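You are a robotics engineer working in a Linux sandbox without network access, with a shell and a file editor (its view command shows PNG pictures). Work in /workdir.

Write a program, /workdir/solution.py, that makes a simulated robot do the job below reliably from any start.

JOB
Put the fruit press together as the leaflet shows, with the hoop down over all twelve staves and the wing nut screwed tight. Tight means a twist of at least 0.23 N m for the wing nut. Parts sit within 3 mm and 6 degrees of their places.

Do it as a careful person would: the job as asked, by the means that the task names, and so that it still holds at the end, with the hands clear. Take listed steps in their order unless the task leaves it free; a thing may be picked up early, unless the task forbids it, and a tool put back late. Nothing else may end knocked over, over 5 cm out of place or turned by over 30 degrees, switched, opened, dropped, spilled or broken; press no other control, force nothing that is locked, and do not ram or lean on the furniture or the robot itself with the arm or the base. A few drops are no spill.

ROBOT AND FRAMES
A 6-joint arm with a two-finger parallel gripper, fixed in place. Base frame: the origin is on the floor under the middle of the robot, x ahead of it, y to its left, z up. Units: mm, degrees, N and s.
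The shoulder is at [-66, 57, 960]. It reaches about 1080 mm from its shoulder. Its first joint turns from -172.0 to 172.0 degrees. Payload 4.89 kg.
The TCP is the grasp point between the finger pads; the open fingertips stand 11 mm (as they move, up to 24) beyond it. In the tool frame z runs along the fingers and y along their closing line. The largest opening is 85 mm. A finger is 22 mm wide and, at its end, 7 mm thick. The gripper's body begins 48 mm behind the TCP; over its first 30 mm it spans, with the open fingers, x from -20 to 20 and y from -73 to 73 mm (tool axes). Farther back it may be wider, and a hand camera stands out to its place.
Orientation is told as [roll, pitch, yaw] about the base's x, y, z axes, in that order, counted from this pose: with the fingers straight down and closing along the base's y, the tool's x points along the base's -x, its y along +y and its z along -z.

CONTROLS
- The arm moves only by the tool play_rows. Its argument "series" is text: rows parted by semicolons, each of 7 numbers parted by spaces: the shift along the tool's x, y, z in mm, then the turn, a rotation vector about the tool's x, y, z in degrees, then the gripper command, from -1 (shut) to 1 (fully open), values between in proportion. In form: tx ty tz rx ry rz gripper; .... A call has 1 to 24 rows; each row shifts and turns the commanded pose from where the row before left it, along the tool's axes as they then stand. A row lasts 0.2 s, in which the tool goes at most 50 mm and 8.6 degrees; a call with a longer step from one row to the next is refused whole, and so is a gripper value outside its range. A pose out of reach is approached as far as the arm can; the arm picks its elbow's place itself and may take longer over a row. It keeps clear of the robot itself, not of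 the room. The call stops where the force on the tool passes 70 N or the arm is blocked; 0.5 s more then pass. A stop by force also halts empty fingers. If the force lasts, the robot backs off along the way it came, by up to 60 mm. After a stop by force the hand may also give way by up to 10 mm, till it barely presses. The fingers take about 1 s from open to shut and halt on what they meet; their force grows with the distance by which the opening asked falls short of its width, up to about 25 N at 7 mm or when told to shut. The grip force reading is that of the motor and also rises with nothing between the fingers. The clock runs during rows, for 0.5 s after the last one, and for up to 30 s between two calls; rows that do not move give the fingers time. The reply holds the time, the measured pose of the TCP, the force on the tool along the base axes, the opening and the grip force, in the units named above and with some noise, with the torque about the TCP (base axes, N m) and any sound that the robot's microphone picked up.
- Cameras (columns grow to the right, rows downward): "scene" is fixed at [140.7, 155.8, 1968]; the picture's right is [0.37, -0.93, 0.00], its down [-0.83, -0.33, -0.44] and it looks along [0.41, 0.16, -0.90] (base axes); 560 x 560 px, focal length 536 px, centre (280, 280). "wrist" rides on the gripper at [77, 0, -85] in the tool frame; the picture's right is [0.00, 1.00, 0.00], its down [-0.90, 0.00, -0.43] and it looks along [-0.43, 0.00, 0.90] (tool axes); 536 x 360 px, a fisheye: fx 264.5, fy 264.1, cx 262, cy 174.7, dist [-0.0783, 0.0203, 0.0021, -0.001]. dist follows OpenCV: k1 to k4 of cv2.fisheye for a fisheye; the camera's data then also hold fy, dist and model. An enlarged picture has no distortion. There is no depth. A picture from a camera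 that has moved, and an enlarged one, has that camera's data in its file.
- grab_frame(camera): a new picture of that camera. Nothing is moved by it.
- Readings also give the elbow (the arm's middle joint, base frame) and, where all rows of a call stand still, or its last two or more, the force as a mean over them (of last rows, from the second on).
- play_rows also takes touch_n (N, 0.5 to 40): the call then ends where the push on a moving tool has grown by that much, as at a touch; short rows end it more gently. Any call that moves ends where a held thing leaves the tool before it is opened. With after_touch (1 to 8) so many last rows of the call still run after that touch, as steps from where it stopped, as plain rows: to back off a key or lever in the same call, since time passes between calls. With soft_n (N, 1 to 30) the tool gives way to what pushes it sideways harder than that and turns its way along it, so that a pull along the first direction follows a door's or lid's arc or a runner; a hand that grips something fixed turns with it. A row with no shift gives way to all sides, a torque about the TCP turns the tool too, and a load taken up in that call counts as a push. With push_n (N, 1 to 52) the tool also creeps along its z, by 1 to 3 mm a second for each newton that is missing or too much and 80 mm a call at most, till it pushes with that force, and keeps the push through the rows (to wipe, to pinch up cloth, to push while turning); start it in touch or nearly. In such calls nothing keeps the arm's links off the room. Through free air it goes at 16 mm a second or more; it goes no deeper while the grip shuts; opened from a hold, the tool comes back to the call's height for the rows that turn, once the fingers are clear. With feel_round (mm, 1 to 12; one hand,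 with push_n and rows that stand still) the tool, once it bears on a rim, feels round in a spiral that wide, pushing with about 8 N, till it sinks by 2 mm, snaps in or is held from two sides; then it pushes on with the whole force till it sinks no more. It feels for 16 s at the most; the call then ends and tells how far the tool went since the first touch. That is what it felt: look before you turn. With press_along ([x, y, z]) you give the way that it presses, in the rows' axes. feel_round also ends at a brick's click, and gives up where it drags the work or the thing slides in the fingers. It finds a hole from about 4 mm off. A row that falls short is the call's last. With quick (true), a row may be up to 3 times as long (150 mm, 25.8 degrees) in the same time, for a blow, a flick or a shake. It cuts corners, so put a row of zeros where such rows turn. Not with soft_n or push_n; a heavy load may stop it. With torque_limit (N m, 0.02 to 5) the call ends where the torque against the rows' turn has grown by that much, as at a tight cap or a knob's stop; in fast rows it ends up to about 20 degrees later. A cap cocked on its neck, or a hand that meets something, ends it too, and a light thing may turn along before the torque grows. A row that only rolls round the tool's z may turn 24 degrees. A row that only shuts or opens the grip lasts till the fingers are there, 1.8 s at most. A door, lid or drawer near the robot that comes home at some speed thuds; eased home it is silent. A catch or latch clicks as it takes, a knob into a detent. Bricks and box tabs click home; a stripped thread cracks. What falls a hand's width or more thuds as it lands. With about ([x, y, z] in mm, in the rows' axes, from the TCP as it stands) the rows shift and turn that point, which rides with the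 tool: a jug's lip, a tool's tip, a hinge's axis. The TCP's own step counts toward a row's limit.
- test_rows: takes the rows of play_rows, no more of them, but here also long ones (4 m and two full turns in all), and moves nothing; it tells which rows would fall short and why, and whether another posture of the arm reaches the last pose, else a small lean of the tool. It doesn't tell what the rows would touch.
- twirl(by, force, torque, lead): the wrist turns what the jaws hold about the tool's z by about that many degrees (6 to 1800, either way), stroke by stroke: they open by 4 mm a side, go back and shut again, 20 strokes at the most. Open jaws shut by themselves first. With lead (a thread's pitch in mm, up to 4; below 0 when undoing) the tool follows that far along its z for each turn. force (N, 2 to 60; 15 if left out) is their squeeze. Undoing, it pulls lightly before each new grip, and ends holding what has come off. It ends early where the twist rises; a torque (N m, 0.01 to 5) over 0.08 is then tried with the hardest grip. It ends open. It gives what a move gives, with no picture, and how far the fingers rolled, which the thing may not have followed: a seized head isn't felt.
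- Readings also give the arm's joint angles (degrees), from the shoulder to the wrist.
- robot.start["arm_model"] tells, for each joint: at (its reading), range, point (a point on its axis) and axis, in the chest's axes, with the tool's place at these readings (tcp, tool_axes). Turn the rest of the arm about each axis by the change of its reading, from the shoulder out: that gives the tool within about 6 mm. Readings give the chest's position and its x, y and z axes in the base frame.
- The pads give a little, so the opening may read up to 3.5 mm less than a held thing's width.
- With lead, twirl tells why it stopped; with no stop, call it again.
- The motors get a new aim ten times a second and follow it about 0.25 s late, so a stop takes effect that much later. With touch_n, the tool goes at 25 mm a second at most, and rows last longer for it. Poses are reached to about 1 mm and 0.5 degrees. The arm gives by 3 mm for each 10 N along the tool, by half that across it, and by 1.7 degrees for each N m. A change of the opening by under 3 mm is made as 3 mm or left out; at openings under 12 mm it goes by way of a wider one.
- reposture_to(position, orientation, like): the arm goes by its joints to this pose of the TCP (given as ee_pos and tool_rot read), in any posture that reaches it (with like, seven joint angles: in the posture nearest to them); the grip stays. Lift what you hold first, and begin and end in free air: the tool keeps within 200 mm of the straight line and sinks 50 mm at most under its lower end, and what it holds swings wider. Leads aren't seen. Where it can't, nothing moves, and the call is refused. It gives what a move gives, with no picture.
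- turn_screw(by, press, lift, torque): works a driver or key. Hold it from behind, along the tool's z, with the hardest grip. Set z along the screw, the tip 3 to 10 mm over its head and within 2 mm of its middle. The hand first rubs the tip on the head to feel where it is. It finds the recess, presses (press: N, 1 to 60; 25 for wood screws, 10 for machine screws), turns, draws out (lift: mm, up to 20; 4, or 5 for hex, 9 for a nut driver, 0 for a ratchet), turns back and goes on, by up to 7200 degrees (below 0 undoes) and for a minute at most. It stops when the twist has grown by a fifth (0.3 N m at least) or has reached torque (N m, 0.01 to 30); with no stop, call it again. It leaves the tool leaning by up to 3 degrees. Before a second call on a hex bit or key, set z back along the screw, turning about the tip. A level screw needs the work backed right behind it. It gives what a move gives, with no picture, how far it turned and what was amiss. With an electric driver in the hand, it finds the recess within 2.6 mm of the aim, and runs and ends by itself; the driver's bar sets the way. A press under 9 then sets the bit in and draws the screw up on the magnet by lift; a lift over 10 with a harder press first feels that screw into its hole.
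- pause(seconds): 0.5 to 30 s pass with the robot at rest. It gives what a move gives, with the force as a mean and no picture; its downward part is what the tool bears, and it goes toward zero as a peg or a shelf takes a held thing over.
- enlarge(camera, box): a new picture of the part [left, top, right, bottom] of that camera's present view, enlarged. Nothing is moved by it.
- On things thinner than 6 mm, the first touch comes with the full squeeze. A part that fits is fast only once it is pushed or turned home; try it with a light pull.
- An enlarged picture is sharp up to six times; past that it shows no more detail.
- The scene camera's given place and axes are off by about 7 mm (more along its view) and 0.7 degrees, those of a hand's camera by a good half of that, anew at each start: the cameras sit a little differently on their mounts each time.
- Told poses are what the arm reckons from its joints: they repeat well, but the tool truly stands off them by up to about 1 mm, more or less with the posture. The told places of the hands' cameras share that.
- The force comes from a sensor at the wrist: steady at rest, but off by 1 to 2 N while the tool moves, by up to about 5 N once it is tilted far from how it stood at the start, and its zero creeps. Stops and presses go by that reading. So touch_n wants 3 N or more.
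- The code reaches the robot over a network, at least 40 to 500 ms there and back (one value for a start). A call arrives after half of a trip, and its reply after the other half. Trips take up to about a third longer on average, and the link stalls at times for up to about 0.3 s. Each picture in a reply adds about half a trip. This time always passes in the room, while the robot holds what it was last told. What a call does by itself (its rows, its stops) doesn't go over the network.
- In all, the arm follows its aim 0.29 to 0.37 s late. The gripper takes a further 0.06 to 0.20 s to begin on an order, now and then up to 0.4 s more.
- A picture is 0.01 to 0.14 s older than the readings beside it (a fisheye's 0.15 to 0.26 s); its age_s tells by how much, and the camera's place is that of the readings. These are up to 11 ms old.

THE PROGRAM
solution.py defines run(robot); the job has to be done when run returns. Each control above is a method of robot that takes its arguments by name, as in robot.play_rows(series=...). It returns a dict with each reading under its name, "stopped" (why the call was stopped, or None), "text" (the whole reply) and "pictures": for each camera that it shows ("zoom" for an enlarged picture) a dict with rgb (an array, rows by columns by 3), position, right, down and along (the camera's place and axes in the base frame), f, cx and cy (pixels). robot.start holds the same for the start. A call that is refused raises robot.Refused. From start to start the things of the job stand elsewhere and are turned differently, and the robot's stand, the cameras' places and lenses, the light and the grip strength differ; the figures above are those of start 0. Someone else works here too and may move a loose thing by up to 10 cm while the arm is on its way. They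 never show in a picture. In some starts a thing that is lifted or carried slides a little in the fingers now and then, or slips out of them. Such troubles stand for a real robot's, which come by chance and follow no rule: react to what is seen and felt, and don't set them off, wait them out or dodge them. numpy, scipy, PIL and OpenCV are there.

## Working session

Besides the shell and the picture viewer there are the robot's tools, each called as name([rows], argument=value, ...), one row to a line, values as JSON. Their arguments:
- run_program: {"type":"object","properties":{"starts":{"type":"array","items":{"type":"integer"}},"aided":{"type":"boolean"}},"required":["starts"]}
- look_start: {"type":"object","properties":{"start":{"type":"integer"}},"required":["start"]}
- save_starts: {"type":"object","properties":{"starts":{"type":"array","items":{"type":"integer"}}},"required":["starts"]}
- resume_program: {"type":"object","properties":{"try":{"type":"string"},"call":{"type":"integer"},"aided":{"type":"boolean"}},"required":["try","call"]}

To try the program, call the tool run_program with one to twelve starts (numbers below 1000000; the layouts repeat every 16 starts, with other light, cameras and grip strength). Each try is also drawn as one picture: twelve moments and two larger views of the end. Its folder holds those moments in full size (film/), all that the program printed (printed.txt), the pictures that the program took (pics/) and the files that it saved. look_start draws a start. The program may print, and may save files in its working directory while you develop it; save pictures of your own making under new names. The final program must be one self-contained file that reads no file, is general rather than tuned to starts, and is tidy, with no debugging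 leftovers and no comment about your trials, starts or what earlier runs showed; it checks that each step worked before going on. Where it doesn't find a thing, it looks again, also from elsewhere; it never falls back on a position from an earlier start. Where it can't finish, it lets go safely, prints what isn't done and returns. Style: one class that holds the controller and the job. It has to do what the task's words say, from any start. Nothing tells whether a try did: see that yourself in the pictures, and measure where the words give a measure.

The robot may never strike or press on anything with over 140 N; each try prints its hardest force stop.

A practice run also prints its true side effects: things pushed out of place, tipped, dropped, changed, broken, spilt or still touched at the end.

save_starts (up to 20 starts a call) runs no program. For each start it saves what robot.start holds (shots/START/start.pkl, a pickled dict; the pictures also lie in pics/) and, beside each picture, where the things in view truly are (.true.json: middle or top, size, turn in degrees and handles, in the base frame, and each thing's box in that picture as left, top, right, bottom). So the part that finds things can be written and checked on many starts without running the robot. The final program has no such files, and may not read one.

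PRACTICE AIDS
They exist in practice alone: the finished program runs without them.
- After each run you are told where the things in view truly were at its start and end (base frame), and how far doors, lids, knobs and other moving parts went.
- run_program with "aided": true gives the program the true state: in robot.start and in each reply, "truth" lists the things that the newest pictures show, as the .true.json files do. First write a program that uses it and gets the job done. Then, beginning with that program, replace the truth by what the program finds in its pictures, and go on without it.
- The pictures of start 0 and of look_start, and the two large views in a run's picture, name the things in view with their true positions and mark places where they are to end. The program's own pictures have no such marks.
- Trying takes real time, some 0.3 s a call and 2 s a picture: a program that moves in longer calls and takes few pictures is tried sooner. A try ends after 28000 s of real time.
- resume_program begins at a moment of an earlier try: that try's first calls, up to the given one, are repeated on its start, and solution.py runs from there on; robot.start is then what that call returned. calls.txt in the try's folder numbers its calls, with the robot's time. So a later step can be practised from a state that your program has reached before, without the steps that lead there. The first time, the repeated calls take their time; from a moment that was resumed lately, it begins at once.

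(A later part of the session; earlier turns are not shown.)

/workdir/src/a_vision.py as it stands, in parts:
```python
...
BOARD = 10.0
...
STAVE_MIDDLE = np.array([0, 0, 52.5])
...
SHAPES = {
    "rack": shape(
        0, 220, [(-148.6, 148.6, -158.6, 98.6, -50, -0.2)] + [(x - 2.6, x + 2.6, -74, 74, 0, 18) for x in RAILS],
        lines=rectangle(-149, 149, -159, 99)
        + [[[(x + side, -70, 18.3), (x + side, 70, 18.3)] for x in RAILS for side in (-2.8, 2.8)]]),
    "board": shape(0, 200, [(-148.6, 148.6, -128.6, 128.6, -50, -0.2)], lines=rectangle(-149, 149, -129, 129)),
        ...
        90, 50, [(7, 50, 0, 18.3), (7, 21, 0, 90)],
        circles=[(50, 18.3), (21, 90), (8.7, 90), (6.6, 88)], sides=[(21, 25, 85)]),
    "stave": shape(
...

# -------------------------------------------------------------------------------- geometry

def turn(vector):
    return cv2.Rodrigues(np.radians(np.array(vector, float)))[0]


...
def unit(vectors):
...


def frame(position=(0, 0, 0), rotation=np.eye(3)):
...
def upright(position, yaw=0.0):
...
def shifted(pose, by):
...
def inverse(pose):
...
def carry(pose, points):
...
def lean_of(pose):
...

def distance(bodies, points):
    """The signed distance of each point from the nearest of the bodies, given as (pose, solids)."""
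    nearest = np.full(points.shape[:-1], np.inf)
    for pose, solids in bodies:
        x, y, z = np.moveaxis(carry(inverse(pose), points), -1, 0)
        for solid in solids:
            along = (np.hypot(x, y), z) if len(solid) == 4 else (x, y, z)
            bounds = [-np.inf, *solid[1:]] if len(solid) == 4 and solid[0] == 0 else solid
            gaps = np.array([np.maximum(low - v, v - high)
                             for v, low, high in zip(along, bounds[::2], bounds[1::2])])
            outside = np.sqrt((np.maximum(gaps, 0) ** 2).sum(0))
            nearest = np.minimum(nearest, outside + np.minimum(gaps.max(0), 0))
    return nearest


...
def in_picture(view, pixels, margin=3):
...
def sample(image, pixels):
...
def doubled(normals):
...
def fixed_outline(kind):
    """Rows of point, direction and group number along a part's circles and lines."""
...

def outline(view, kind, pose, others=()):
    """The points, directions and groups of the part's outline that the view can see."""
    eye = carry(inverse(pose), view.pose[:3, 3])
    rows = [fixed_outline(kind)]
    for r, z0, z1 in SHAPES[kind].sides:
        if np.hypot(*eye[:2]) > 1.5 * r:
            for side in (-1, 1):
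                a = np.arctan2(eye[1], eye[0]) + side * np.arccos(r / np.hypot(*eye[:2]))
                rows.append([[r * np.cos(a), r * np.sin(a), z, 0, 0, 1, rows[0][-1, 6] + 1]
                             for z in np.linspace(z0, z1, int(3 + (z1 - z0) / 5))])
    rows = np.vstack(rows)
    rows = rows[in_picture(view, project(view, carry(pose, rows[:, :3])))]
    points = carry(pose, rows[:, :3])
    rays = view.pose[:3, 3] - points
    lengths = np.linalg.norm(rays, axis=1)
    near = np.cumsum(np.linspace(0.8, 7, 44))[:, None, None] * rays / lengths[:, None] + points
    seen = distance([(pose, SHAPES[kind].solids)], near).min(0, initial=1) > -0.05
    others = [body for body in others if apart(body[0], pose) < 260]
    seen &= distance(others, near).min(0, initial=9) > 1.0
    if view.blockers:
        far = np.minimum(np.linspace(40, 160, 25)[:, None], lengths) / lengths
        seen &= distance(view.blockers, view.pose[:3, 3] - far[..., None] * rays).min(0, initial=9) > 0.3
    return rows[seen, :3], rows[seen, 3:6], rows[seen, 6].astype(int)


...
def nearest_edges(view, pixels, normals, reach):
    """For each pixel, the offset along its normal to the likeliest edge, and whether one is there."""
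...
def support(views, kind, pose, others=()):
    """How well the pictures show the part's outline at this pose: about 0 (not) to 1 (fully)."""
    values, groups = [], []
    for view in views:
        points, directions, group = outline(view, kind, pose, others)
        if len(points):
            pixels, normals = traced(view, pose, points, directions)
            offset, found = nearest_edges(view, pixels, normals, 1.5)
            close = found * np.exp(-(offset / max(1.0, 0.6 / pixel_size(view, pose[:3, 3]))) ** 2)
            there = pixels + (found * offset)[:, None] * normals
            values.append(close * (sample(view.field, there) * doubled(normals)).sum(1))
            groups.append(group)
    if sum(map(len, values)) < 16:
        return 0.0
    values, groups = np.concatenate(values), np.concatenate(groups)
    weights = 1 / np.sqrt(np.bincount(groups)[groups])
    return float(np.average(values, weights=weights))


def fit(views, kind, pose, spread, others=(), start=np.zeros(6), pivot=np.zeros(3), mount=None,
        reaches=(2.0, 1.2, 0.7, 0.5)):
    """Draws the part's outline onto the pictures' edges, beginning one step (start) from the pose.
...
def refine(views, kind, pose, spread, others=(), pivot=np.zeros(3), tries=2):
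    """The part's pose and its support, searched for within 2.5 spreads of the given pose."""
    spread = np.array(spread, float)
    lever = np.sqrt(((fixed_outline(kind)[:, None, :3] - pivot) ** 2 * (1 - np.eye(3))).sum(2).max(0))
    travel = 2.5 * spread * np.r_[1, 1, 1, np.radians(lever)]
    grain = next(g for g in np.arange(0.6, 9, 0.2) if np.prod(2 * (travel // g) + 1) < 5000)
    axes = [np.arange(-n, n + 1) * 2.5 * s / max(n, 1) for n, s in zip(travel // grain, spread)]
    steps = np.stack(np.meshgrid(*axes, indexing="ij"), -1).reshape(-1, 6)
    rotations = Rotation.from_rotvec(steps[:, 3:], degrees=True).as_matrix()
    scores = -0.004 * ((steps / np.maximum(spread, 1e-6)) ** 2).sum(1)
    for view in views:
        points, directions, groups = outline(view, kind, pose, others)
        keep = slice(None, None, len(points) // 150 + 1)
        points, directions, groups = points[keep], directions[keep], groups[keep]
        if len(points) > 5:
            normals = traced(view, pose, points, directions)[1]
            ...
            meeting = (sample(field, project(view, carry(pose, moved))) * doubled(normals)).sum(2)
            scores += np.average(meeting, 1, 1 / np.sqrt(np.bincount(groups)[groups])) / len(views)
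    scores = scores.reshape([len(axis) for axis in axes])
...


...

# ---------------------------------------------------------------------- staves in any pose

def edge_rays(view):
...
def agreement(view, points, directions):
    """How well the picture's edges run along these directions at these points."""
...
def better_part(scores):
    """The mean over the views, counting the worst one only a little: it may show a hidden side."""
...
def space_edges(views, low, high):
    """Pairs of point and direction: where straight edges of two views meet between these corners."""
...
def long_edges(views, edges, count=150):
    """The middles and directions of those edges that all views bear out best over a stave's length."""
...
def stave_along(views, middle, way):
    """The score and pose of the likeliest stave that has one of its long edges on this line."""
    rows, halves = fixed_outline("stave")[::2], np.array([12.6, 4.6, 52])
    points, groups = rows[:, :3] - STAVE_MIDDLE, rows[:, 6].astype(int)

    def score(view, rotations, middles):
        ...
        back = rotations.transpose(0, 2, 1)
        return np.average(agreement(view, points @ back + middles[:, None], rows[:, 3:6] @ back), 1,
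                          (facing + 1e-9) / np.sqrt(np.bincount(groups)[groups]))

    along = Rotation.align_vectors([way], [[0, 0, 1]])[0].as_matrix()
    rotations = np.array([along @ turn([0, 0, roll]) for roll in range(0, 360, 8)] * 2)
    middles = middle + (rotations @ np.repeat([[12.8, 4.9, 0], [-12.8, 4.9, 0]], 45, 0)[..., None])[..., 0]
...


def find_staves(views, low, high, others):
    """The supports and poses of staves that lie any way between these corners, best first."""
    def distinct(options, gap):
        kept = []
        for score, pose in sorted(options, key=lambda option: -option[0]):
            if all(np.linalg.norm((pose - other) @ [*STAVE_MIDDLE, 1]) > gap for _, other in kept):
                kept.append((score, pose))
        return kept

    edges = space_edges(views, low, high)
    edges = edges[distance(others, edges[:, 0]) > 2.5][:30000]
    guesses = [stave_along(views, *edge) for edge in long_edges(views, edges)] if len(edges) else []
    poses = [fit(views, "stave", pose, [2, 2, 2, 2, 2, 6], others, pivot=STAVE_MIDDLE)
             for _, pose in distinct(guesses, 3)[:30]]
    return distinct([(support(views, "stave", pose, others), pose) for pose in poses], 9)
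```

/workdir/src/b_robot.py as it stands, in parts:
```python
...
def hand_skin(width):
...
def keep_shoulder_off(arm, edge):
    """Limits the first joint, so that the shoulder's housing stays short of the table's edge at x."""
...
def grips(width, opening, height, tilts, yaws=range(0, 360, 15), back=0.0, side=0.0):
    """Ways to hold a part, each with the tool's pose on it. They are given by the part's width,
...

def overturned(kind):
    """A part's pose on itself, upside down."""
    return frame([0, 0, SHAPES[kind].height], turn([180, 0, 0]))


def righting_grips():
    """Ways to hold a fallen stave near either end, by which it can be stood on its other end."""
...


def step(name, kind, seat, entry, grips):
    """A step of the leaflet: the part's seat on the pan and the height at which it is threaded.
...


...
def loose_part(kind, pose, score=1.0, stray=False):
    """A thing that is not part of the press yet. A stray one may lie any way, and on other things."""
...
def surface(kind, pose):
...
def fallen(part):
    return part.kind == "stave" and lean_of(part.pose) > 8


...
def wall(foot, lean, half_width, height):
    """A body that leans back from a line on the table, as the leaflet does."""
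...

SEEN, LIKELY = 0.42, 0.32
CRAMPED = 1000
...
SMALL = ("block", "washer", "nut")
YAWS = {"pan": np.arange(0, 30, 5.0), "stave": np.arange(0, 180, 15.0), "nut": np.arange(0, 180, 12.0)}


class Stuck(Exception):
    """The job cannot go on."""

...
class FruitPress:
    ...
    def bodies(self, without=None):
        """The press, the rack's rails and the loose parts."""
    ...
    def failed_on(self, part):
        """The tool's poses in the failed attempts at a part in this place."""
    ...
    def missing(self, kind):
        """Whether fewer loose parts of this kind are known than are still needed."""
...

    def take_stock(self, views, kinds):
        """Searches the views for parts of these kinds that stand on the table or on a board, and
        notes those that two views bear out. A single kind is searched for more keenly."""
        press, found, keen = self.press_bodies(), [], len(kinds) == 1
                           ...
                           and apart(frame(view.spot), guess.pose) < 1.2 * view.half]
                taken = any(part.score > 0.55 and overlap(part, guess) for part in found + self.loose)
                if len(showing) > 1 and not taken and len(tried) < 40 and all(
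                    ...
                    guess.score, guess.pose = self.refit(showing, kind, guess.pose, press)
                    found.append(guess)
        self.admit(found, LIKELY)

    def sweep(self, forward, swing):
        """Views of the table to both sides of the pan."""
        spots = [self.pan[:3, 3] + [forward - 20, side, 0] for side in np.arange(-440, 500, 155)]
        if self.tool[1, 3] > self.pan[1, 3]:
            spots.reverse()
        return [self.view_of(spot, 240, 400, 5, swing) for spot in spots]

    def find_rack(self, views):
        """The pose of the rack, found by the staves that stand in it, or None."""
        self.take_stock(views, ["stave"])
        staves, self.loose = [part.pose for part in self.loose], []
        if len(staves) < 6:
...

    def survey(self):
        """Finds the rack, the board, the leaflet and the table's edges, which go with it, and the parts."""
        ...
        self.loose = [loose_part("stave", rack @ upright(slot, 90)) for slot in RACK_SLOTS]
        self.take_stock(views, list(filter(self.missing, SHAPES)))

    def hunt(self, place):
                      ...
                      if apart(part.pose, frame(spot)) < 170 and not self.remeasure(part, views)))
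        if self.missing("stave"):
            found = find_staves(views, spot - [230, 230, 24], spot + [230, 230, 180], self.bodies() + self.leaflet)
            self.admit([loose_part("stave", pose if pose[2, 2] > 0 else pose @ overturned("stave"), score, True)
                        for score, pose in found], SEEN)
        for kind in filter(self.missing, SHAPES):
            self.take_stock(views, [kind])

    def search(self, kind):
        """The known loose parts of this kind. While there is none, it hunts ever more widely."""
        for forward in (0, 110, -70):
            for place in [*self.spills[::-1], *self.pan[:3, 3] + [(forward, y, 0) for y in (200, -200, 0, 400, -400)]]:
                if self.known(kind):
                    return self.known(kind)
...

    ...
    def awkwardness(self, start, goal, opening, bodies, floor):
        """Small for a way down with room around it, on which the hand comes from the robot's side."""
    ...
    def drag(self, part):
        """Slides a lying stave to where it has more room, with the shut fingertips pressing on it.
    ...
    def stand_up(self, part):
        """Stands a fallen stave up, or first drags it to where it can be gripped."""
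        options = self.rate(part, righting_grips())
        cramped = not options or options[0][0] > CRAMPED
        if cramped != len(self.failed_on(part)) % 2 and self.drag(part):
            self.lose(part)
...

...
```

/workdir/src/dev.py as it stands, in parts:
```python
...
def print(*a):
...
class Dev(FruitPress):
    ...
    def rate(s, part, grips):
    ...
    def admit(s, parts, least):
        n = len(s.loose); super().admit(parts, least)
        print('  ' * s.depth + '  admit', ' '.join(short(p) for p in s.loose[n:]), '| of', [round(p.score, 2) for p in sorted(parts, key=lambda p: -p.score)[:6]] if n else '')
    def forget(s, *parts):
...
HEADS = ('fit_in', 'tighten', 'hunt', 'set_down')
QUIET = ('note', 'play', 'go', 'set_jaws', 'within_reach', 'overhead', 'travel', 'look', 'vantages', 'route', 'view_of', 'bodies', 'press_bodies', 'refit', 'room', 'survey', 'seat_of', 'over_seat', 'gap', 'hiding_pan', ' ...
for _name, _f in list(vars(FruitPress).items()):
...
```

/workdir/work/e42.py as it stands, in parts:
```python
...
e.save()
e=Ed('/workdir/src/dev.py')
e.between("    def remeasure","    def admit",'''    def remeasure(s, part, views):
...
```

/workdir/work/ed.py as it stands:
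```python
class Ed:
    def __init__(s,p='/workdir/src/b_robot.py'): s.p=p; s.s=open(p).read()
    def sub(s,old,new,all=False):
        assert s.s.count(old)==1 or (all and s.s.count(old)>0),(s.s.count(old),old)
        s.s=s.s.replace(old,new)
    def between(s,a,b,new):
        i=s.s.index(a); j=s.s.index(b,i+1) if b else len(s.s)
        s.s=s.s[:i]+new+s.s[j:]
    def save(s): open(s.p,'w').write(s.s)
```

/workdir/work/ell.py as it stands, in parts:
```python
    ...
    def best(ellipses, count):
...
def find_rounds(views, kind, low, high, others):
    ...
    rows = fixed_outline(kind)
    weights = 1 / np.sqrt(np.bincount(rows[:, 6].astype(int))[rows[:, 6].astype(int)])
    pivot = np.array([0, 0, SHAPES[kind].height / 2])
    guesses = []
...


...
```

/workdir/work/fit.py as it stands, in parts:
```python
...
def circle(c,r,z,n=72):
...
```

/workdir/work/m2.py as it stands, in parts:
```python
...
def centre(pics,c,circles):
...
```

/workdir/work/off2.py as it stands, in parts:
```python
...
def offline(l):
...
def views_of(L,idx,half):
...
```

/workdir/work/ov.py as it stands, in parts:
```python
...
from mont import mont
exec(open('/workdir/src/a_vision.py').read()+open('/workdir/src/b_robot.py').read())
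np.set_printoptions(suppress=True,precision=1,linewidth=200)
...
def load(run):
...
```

```bash
cd /workdir/work; cp -r ../src src_027; cat > e50.py <<'EOF'
from ed import Ed
e=Ed('/workdir/src/a_vision.py')
e.sub('''        circles=[(50, 18.3), (21, 90), (8.7, 90), (6.6, 88)], sides=[(21, 25, 85)]),''',
      '''        circles=[(50, 18.3), (21, 90), (8.7, 90), (6.6, 88), (49.4, -0.1), (7, -0.1)], sides=[(21, 25, 85)]),''')
e.sub('''def outline(view, kind, pose, others=()):''','''def balanced(groups):
    """Weights for outline points, by which a long group does not drown the short ones."""
    groups = groups.astype(int)
    return 1 / np.sqrt(np.bincount(groups)[groups])


def outline(view, kind, pose, others=()):''')
e.sub('''    values, groups = np.concatenate(values), np.concatenate(groups)
    weights = 1 / np.sqrt(np.bincount(groups)[groups])
    return float(np.average(values, weights=weights))''','''    return float(np.average(np.concatenate(values), weights=balanced(np.concatenate(groups))))''')
e.sub('''np.average(meeting, 1, 1 / np.sqrt(np.bincount(groups)[groups]))''','''np.average(meeting, 1, balanced(groups))''')
e.sub('''    weights = 1 / np.sqrt(np.bincount(rows[:, 6].astype(int))[rows[:, 6].astype(int)])
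''','''    weights = balanced(rows[:, 6])
''')
e.sub('''    points, groups = rows[:, :3] - STAVE_MIDDLE, rows[:, 6].astype(int)
''','''    points = rows[:, :3] - STAVE_MIDDLE
''')
e.sub('''(facing + 1e-9) / np.sqrt(np.bincount(groups)[groups]))''','''(facing + 1e-9) * balanced(rows[:, 6]))''')
e.sub('''# ---------------------------------------------------------------------- staves in any pose
''','''# ----------------------------------------------------------------------- parts in any pose

def distinct(options, pivot, gap):
    """The best of these scores and poses whose pivots lie apart by the gap, best first."""
    kept = []
    for score, pose in sorted(options, key=lambda option: -option[0]):
        if all(np.linalg.norm((pose - other) @ [*pivot, 1]) > gap for _, other in kept):
            kept.append((score, pose))
    return kept


def with_axis(axis):
    """A rotation that takes z to this axis."""
    return Rotation.align_vectors([axis], [[0, 0, 1]])[0].as_matrix()

''')
e.sub('''    along = Rotation.align_vectors([way], [[0, 0, 1]])[0].as_matrix()
    rotations = np.array([along @ turn([0, 0, roll]) for roll in range(0, 360, 8)] * 2)''',
'''    rotations = with_axis(way) @ np.array([turn([0, 0, roll]) for roll in range(0, 360, 8)] * 2)''')
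e.between('def find_staves(','', '''def find_staves(views, low, high, others):
    """The supports and poses of staves that lie any way between these corners, best first."""
    edges = space_edges(views, low, high)
    edges = edges[distance(others, edges[:, 0]) > 2.5][:30000]
    guesses = [stave_along(views, *edge) for edge in long_edges(views, edges)] if len(edges) else []
    poses = [fit(views, "stave", pose, [2, 2, 2, 2, 2, 6], others, pivot=STAVE_MIDDLE)
             for _, pose in distinct(guesses, STAVE_MIDDLE, 3)[:30]]
    poses = [pose if pose[2, 2] > 0 else pose @ overturned("stave") for pose in poses]
    return distinct([(support(views, "stave", pose, others), pose) for pose in poses], STAVE_MIDDLE, 9)


def ellipse_points(ellipses):
    """Pixels round each ellipse (x, y, width, height, angle), and the normals there."""
    around = np.exp(2j * np.pi * np.arange(40) / 40)
    x, y, width, height, angle = np.array(ellipses, float).reshape(-1, 5).T[..., None]
    spin = np.exp(1j * np.radians(angle))
    pixels = x + 1j * y + spin * (width * around.real + 1j * height * around.imag) / 2
    normals = spin * (height * around.real + 1j * width * around.imag)
    return np.dstack([pixels.real, pixels.imag]), unit(np.dstack([normals.real, normals.imag]))


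def fit_ellipse(pixels):
    (x, y), (width, height), angle = cv2.fitEllipseDirect(pixels.astype(np.float32))
    return np.nan_to_num([x, y, width, height, angle])


def snap_ellipse(view, ellipse):
    """The ellipse drawn onto the picture's edges nearby."""
    for reach in (4, 3, 2):
        (pixels,), (normals,) = ellipse_points(ellipse)
        offset, found = nearest_edges(view, pixels, normals, reach)
        pixels = pixels + offset[:, None] * normals
        found &= (sample(view.field, pixels) * doubled(normals)).sum(1) > 0.3
        if found.sum() > 12:
            ellipse = fit_ellipse(pixels[found])
    return ellipse


def best_ellipses(view, ellipses, count):
    """Those of the ellipses that the picture bears out best, without twins."""
    ellipses = [ellipse for ellipse in ellipses if 28 < ellipse[3] < min(330, 4 * ellipse[2])][:30000]
    if not ellipses:
        return []
    ellipses, (pixels, normals), kept = np.array(ellipses), ellipse_points(ellipses), []
    for i in np.argsort(-((sample(view.field, pixels) * doubled(normals)).sum(2) * in_picture(view, pixels)).sum(1)):
        if len(kept) < count and (np.abs(ellipses[kept, :4] - ellipses[i, :4]).max(1) > 3).all():
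            kept.append(i)
    return ellipses[kept]


def find_ellipses(view):
    """The ellipses that the picture's curved edges lie on."""
    edges = cv2.Canny(np.clip(view.image, 0, 255).astype(np.uint8), 14, 30, L2gradient=True)
    curves = cv2.findContours(edges, cv2.RETR_LIST, cv2.CHAIN_APPROX_NONE)[0]
    rough = [fit_ellipse(curve[first:first + size, 0]) for curve, size in product(curves, (30, 50, 80, 130, 210))
             for first in range(0, len(curve) - size, size // 4)]
    return best_ellipses(view, [snap_ellipse(view, ellipse) for ellipse in best_ellipses(view, rough, 300)], 60)


def circles_behind(view, ellipse):
    """The two circles of radius 1 that look like this ellipse: their middles, from the camera, and axes."""
    x, y, width, height, angle = ellipse
    to_unit = np.diag([2 / width, 2 / height, 1]) @ turn([0, 0, -angle]) @ np.array(
        [[view.f, 0, view.centre[0] - x], [0, view.f, view.centre[1] - y], [0, 0, 1]])
    (low, mid, high), axes = np.linalg.eigh(to_unit.T @ np.diag([1, 1, -1]) @ to_unit)
    ahead = view.pose[:3, :3] @ axes[:, 0] * np.sign(axes[2, 0]) * np.sqrt((mid - low) / (high - low))
    aside = view.pose[:3, :3] @ axes[:, 2] * np.sqrt((high - mid) / (high - low))
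    return [((high * ahead + side * low * aside) / np.sqrt(-low * high), -ahead - side * aside) for side in (-1, 1)]


def best_place(views, kind, rotation, places):
    """The score and pose of a part turned this way at that of the places which all views bear out best."""
    rows = fixed_outline(kind)
    points, directions = places[:, None] + rows[:, :3] @ rotation.T, rows[:, 3:6] @ rotation.T
    scores = better_part([np.average(agreement(view, points, directions), 1, balanced(rows[:, 6])) for view in views])
    return scores.max(), frame(places[scores.argmax()], rotation)


def find_rounds(views, kind, low, high, others):
    """The supports and poses of round parts that lie any way between these corners, best first."""
    rims, guesses = [circle for circle in SHAPES[kind].circles if circle[0] > 11], []
    for view in views:
        circles = [circle for ellipse in find_ellipses(view) for circle in circles_behind(view, ellipse)]
        for (middle, axis), (r, z) in product(circles, rims):
            axis = axis if z > 1 else -axis
            places = view.pose[:3, 3] + r * middle * np.arange(0.93, 1.07, 0.005)[:, None] - z * axis
            if ((places > low) & (places < high)).all(1).any():
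                guesses += [best_place(views, kind, with_axis(axis) @ turn([0, 0, yaw]), places)
                            for yaw in YAWS.get(kind, [0])]
    pivot = np.array([0, 0, SHAPES[kind].height / 2])
    return distinct([refine(views, kind, pose, [1.5, 1.5, 1.5, 4, 4, 4 * (kind in YAWS)], others, pivot, 1)
                     for _, pose in distinct(guesses, pivot, 4)[:10]], pivot, 9)
''')
e.sub('''def distance(bodies, points):''','''def overturned(kind):
    """A part's pose on itself, upside down."""
    return frame([0, 0, SHAPES[kind].height], turn([180, 0, 0]))


def distance(bodies, points):''')
e.sub('''}


# -------------------------------------------------------------------------------- geometry''','''}
YAWS = {"pan": np.arange(0, 30, 5.0), "stave": np.arange(0, 180, 15.0), "nut": np.arange(0, 180, 12.0)}


# -------------------------------------------------------------------------------- geometry''')
e.save()
e=Ed()
e.sub('''def overturned(kind):
    """A part's pose on itself, upside down."""
    return frame([0, 0, SHAPES[kind].height], turn([180, 0, 0]))


''','')
e.sub('''YAWS = {"pan": np.arange(0, 30, 5.0), "stave": np.arange(0, 180, 15.0), "nut": np.arange(0, 180, 12.0)}
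''','')
e.save()
EOF
python e50.py; sed -i "/^SHAPES\['strainer'\]/d; /^exec(open('ell.py')/d" t22.py; cat ov.py | head -40; time python t22.py nut v.png all
```

```text
import sys,pickle,time,glob; sys.path.insert(0,'/workdir/work')
from mont import mont
exec(open('/workdir/src/a_vision.py').read()+open('/workdir/src/b_robot.py').read())
np.set_printoptions(suppress=True,precision=1,linewidth=200)
def sp(v):
    return f"<{v[0,3]:.1f},{v[1,3]:.1f},{v[2,3]:.1f} y{yaw_of(v):.1f} l{lean_of(v):.1f}>"
def overlay(v,items,scale=2,others=()):
    im=cv2.resize(v.rgb,None,fx=scale,fy=scale,interpolation=cv2.INTER_CUBIC).copy()
    for kind,pose in items:
        pts,d,g=outline(v,kind,pose,others)
        if not len(pts): continue
        px=project(v,carry(pose,pts))
        for (x,y),gg in zip(px,g):
            cv2.circle(im,(int(round((x+.5)*scale-.5)),int(round((y+.5)*scale-.5))),1,[(0,255,0),(0,255,255),(255,0,255),(0,0,255)][gg%4],-1)
    return im
def load(run):
    d=sorted(glob.glob(f'/workdir/runs/{run}') or glob.glob(f'/workdir/runs/{run}*'))[-1]
    return pickle.load(open(d+'/log.pkl','rb'))
def view(l,mount=None):
    t=l['told']
    return make_view(dict(rgb=cv2.imdecode(l['png'],1),position=t[:3,3],right=t[:3,0],down=t[:3,1],along=t[:3,2],f=l['f'],cx=l['centre'][0],cy=l['centre'][1]),l['mount'] if mount is None else np.array(mount,float),[(l['tool'],hand_solids(round(l['width'])))])
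304 nut 45 64s 0.49[[679 412 925]l0] 0.15[[567 283 958]l83] 0.11[[652 305 973]l94] []
304 nut 80 80s 0.43[[649 308 977]l1] 0.19[[580 179 943]l105] 0.17[[565 277 982]l102] []
305 nut 51 49s 0.58[[636 282 976]l0] 0.27[[589 293 937]l82] 0.24[[521 293 940]l94] []
307 nut 50 78s 0.62[[557 507 924]l0] 0.20[[370 396 920]l60] 0.17[[369 381 976]l117] []
307 nut 86 85s 0.16[[436 367 969]l68] 0.16[[382 404 946]l53] 0.14[[502 468 921]l109] []
310 nut 45 44s 0.58[[639 529 924]l1] 0.37[[639 529 915]l179] 0.19[[565 418 946]l83] []
310 nut 88 69s 0.61[[640 527 924]l1] 0.23[[529 380 981]l87] 0.16[[587 399 975]l94] []
310 nut 94 62s 0.33[[559 419 934]l78] 0.18[[569 410 966]l48] 0.17[[544 402 991]l75] []
312 nut 63 27s 0.39[[599 376 967]l55] 0.16[[484 271 945]l98] 0.14[[ 610  240 1006]l109] []
Still running in the background as job /tmp/bash_jobs.1000/0a2d8f8725d7 (pid 4776).
```

```bash
cat /tmp/bash_jobs.1000/0a2d8f8725d7/stdout | tail -8; cat /tmp/bash_jobs.1000/0a2d8f8725d7/stderr | tail; cat /tmp/bash_jobs.1000/0a2d8f8725d7/rc; ls -la /workdir/work/v.png; grep -c "def find_rounds" /workdir/src/a_vision.py
```

```text
305 nut 51 49s 0.58[[636 282 976]l0] 0.27[[589 293 937]l82] 0.24[[521 293 940]l94] []
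307 nut 50 78s 0.62[[557 507 924]l0] 0.20[[370 396 920]l60] 0.17[[369 381 976]l117] []
307 nut 86 85s 0.16[[436 367 969]l68] 0.16[[382 404 946]l53] 0.14[[502 468 921]l109] []
310 nut 45 44s 0.58[[639 529 924]l1] 0.37[[639 529 915]l179] 0.19[[565 418 946]l83] []
310 nut 88 69s 0.61[[640 527 924]l1] 0.23[[529 380 981]l87] 0.16[[587 399 975]l94] []
310 nut 94 62s 0.33[[559 419 934]l78] 0.18[[569 410 966]l48] 0.17[[544 402 991]l75] []
312 nut 63 27s 0.39[[599 376 967]l55] 0.16[[484 271 945]l98] 0.14[[ 610  240 1006]l109] []
315 nut 45 24s 0.42[[486 347 958]l88] 0.27[[486 337 959]l91] 0.21[[501 414 939]l86] []

real	9m45.723s
user	9m45.393s
sys	0m0.720s
0
-rw-r--r-- 1 agent agent 3380183 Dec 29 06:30 /workdir/work/v.png
1
```

View /workdir/work/v.png

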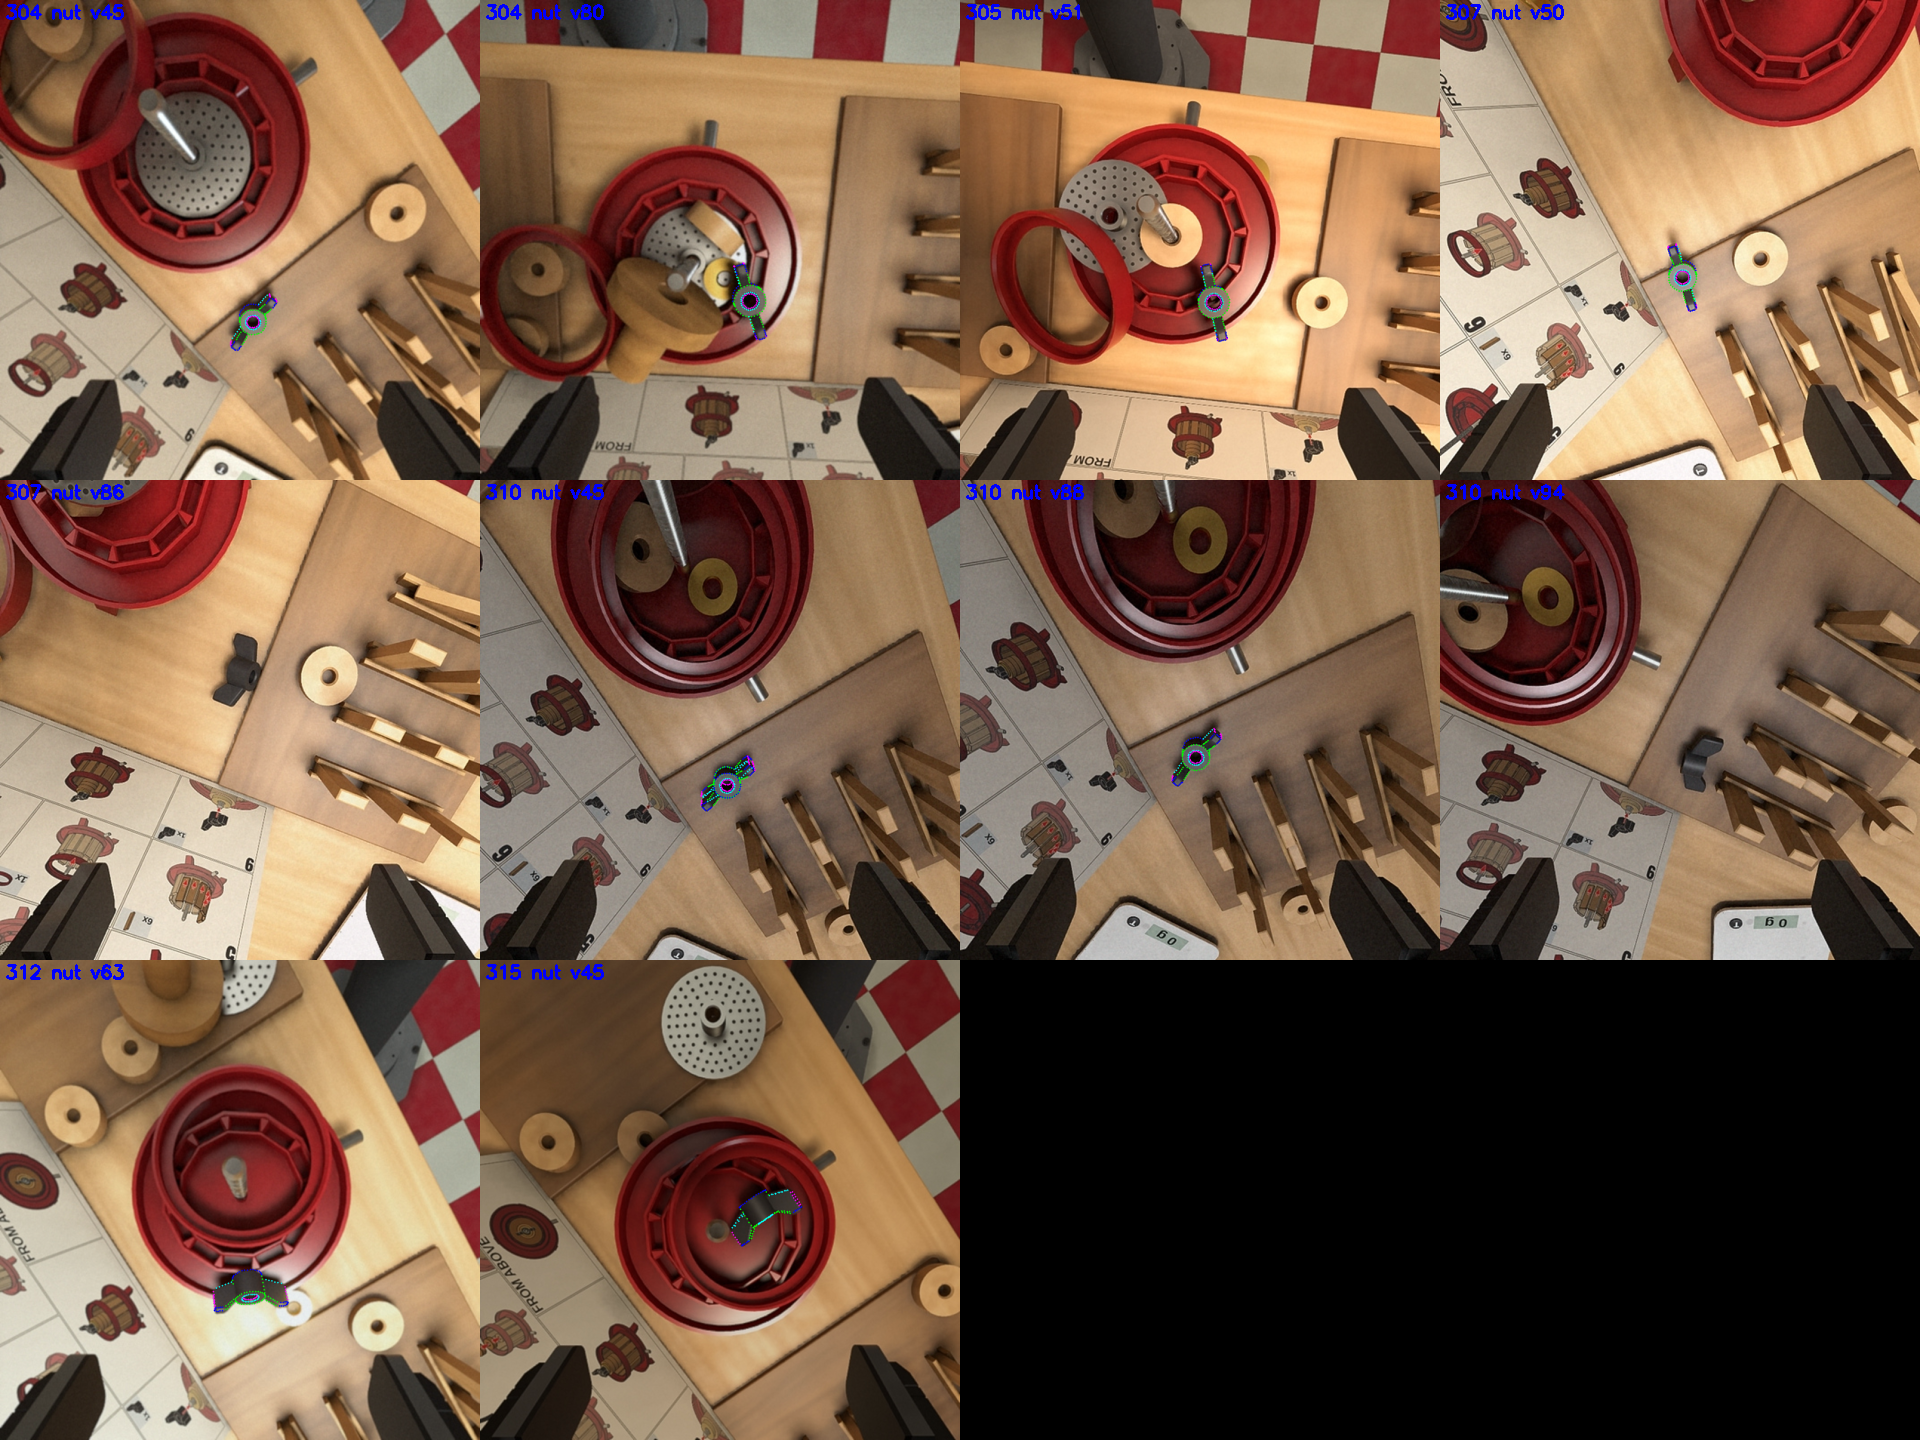

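```bash
cd /workdir/work; cat > e51.py <<'EOF'
from ed import Ed
e=Ed('/workdir/src/a_vision.py')
e.sub('''                            for yaw in YAWS.get(kind, [0])]
    pivot''','''                            for yaw in YAWS.get(kind, [0])[::2]]
    pivot''')
e.sub('''[1.5, 1.5, 1.5, 4, 4, 4 * (kind in YAWS)], others, pivot, 1)''','''[1.5, 1.5, 1.5, 4, 4, 6 * (kind in YAWS)], others, pivot, 1)''')
e.save()
e=Ed()
e.between('def righting_grips():','def step(','''def righting_grips(kind):
    """Ways to hold a fallen part by which it can be stood up; a stave is taken near either end."""
    if kind != "stave":
        width, height, side = {"strainer": (24, 5.5, 0), "ram": (42, 65, 0), "hoop": (5, 16.5, 71.5),
                               "block": (54, 2, 0), "washer": (40, 1.5, 0), "nut": (67, 14, 0)}[kind]
        return grips(width, width + 16, height, (-58, -45, 30, 45, 58),
                     (90, 270) if kind == "nut" else range(0, 360, 15), side=side)
    found = []
    for (width, depth, yaws), (reach, play), height, tilt in product(
            ((26, 10, (90, 270)), (10, 26, (0, 180))), ((9, 14), (8, 7)), (50, 75), range(-75, 61, 15)):
        back = np.sign(tilt) * (reach - depth / 2 - 11 * np.cos(np.radians(tilt)))
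        found += grips(width, width + play, height, [tilt], yaws, back)
    found = [grip for grip in found if carry(grip.pose, hand_skin(grip.opening))[:, 2].min() > 22]
    return found + [SimpleNamespace(width=grip.width, opening=grip.opening, pose=overturned("stave") @ grip.pose)
                    for grip in found]


''')
e.sub('''    return part.kind == "stave" and lean_of(part.pose) > 8''','''    return lean_of(part.pose) > (8 if part.kind == "stave" else 35)''')
e.sub('SEEN, LIKELY = 0.42, 0.32','SURE, SEEN, LIKELY = 0.55, 0.42, 0.32')
e.sub('''    def take_stock(self, views, kinds):
        """Searches the views for parts of these kinds that stand on the table or on a board, and
        notes those that two views bear out. A single kind is searched for more keenly."""''',
'''    def standing(self, views, kinds):
        """The parts of these kinds that seem to stand on the table or on a board, as two views
        show them. A single kind is searched for more keenly."""''')
e.sub('part.score > 0.55 and overlap','part.score > SURE and overlap')
e.sub('''                    found.append(guess)
        self.admit(found, LIKELY)
''','''                    found.append(guess)
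        return found

    def strays(self, views, kind):
        """The parts of this kind that seem to lie any way round the spot that the views look at."""
        low, high, others = views[0].spot - [230, 230, 24], views[0].spot + [230, 230, 220], self.bodies() + self.leaflet
        found = find_staves(views, low, high, others) if kind == "stave" else find_rounds(views, kind, low, high, others)
        return [loose_part(kind, pose, score, True) for score, pose in found]
''')
e.sub('''        self.take_stock(views, ["stave"])
''','''        self.admit(self.standing(views, ["stave"]), LIKELY)
''')
e.sub('''        self.take_stock(views, list(filter(self.missing, SHAPES)))''','''        self.admit(self.standing(views, list(filter(self.missing, SHAPES))), LIKELY)''')
e.between('''        if self.missing("stave"):
            found = find_staves''','''    def search(''','''        for kind in filter(self.missing, SHAPES):
            standing = self.standing(views, [kind])
            self.admit(standing, SURE)
            if self.missing(kind):
                self.admit(self.strays(views, kind), SEEN - 0.06 * (kind == "nut"))
                self.admit(standing, LIKELY)

''')
e.sub('''        """Stands a fallen stave up, or first drags it to where it can be gripped."""
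        options = self.rate(part, righting_grips())
        cramped = not options or options[0][0] > CRAMPED
        if cramped != len(self.failed_on(part)) % 2 and self.drag(part):''','''        """Stands a fallen part up; a stave may first be dragged to where it can be gripped."""
        options = self.rate(part, righting_grips(part.kind))
        cramped = not options or options[0][0] > CRAMPED
        if part.kind == "stave" and cramped != len(self.failed_on(part)) % 2 and self.drag(part):''')
e.save()
e=Ed('/workdir/src/dev.py')
e.sub("'search', 'take_stock',","'search', 'standing', 'strays',")
e.sub("'| of', [round(p.score, 2) for p in sorted(parts, key=lambda p: -p.score)[:6]] if n else '')","'| of', [parts[0].kind, 'stray' if parts[0].stray else 'up', least] if parts else '', [round(p.score, 2) for p in sorted(parts, key=lambda p: -p.score)[:5]] if n else '')")
e.save()
EOF
python e51.py; grep -n take_stock ../src/*.py; cat > t23.py <<'EOF'
from off2 import *
L=load('027_start127'); d=offline(L[13]); V=views_of(L,range(6,13),240); d.sweep=lambda *a: V
t=time.time(); d.survey(); print(time.time()-t,[(p.kind,p.pose[:3,3].round()) for p in d.loose if p.kind!='stave'])
pickle.dump({k:v for k,v in d.__dict__.items() if k not in('robot','lens')},open('d127.pkl','wb'))
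EOF
python t23.py
```

```text
47.86935210227966 [('hoop', array([ 524., -124.,  908.])), ('block', array([486.,   4., 908.])), ('block', array([565.,  15., 908.])), ('ram', array([ 336., -178.,  908.])), ('strainer', array([367., -11., 908.])), ('washer', array([304., 295., 898.])), ('block', array([377., 632., 898.]))]Traceback (most recent call last):
  File "/workdir/work/t23.py", line 4, in <module>
    pickle.dump({k:v for k,v in d.__dict__.items() if k not in('robot','lens')},open('d127.pkl','wb'))
    ~~~~~~~~~~~^^^^^^^^^^^^^^^^^^^^^^^^^^^^^^^^^^^^^^^^^^^^^^^^^^^^^^^^^^^^^^^^^^^^^^^^^^^^^^^^^^^^^^^
_pickle.PicklingError: Can't pickle <function <lambda> at 0x7fefad824680>: attribute lookup <lambda> on __main__ failed
```

```bash
cd /workdir/work; cat > t24.py <<'EOF'
from off2 import *
L=load('027_start127'); d=offline(L[14]); rack=L[14]['boards'][0]
d.boards=[loose_part('rack',rack),loose_part('board',rack@frame([0,-580,0]))]
d.table=[(rack,[(-181,900,-750,900,-100,-BOARD)])]; d.leaflet=[wall(rack@frame([147,-301,-BOARD]),30,211,300)]; keep_shoulder_off(d.arm,rack[0,3]-202)
board=d.boards[1].pose
for kind,rot in (('ram',turn([112,0,0])),('block',turn([90,0,0])),('washer',turn([90,0,0])),('hoop',turn([90,0,0])),('nut',turn([95,0,0])@turn([0,0,15]))):
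    out=[]
    for yaw in range(0,360,60):
        pose=frame(board[:3,3],turn([0,0,yaw])@rot); pose[2,3]+=board[2,3]-surface(kind,pose)[:,2].min()
        part=loose_part(kind,pose,1,True); t=time.time()
        r=d.rate(part,righting_grips(kind))
        if not r: out.append('none'); continue
        g=r[0][1]; held=inverse(g.pose)
        c=min(d.awkwardness(shifted(upright(board[:3,3],y)@g.pose,[0,0,45]),upright(board[:3,3],y)@g.pose,g.opening,d.bodies(),board[2,3]) for y in range(0,360,30))
        out.append(f"n{len(r)} c{r[0][0]:.0f} tilt{(180-lean_of(g.pose))*np.sign(-g.pose[2,0]):.0f} lean{180-lean_of(pose@g.pose):.0f} down{c:.0f}")
    print(kind,' | '.join(out))
EOF
python t24.py
```

```text
ram n3 c10 tilt58 lean56 down10 | n3 c1235 tilt58 lean56 down10 | n4 c1236 tilt58 lean56 down10 | n4 c68 tilt58 lean56 down10 | none | none
block n16 c8 tilt58 lean32 downinf | n13 c4 tilt58 lean32 downinf | n18 c5 tilt58 lean32 downinf | n19 c8 tilt-58 lean32 down32 | n2 c5 tilt-58 lean35 down32 | n8 c6 tilt-58 lean32 down32
washer n14 c8 tilt58 lean32 downinf | n10 c4 tilt58 lean32 downinf | n15 c5 tilt58 lean32 downinf | n15 c8 tilt-58 lean32 down30 | n2 c5 tilt-58 lean35 down30 | n6 c6 tilt-58 lean32 down30
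hoop n16 c8 tilt58 lean32 downinf | n15 c5 tilt58 lean35 downinf | n19 c5 tilt58 lean32 downinf | n19 c8 tilt-58 lean32 down7 | n7 c5 tilt-58 lean32 down7 | n8 c5 tilt-58 lean32 down7
nut none | none | none | none | none | none
```

```bash
cd /workdir/work; cat > e52.py <<'EOF'
from ed import Ed
e=Ed()
e.between('def righting_grips(kind):','def step(','''@lru_cache(maxsize=None)
def righting_grips(kind):
    """Ways to hold a fallen part by which it can be stood up; a stave is taken near either end."""
    def above(level, grips):
        return [grip for grip in grips if carry(grip.pose, hand_skin(grip.opening))[:, 2].min() > level]

    found = []
    if kind != "stave":
        width, height, side = {"strainer": (24, 5.5, 0), "ram": (42, 65, 0), "hoop": (5, 16.5, 71.5),
                               "block": (54, 2, 0), "washer": (40, 1.5, 0), "nut": (66, 14, 0)}[kind]
        yaws = (75, 90, 105, 255, 270, 285) if kind == "nut" else range(0, 360, 15)
        for tilt in (-72, -58, -45, 35, 45, 58, 72):
            found += grips(width, width + 16, height, [tilt], yaws, 4 * np.sign(tilt), side)
        return above(0, found)
    for (width, depth, yaws), (reach, play), height, tilt in product(
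            ((26, 10, (90, 270)), (10, 26, (0, 180))), ((9, 14), (8, 7)), (50, 75), range(-75, 61, 15)):
        back = np.sign(tilt) * (reach - depth / 2 - 11 * np.cos(np.radians(tilt)))
        found += above(22, grips(width, width + play, height, [tilt], yaws, back))
    return found + [SimpleNamespace(width=grip.width, opening=grip.opening, pose=overturned(kind) @ grip.pose)
                    for grip in found]


''')
e.save()
EOF
python e52.py; python t24.py
```

```text
ram n8 c8 tilt72 lean43 down71 | n8 c13 tilt72 lean50 down41 | n12 c14 tilt72 lean50 down41 | n13 c16 tilt72 lean50 down41 | none | none
block n12 c9 tilt-58 lean32 down32 | n7 c13 tilt45 lean47 down47 | n12 c12 tilt-58 lean32 down32 | n13 c8 tilt-58 lean32 down32 | n2 c5 tilt-58 lean35 down32 | n3 c6 tilt-58 lean32 down32
washer n11 c9 tilt-58 lean32 down30 | n6 c21 tilt45 lean47 down43 | n11 c12 tilt-58 lean32 down30 | n12 c8 tilt-58 lean32 down30 | n1 c5 tilt-58 lean35 down30 | n2 c6 tilt-58 lean32 down30
hoop n13 c9 tilt45 lean45 down10 | n12 c11 tilt45 lean52 down10 | n16 c6 tilt45 lean45 down10 | n17 c8 tilt-58 lean32 down7 | n6 c5 tilt-58 lean32 down7 | n3 c5 tilt-58 lean32 down7
nut n3 c10 tilt45 lean50 down17 | n2 c1167 tilt45 lean50 down17 | n3 c59 tilt-58 lean37 down6 | n3 c27 tilt45 lean50 down17 | none | n1 c6 tilt-58 lean37 down6
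```

```bash
cd /workdir; echo "SEED=1
MAIN = lambda d: inject(d, {'stave': 0.4}, 14)" > work/main_a.py; rm work/inj_a.py; python work/build.py dev work/inject.py work/main_a.py
```

```text
(no output)
```

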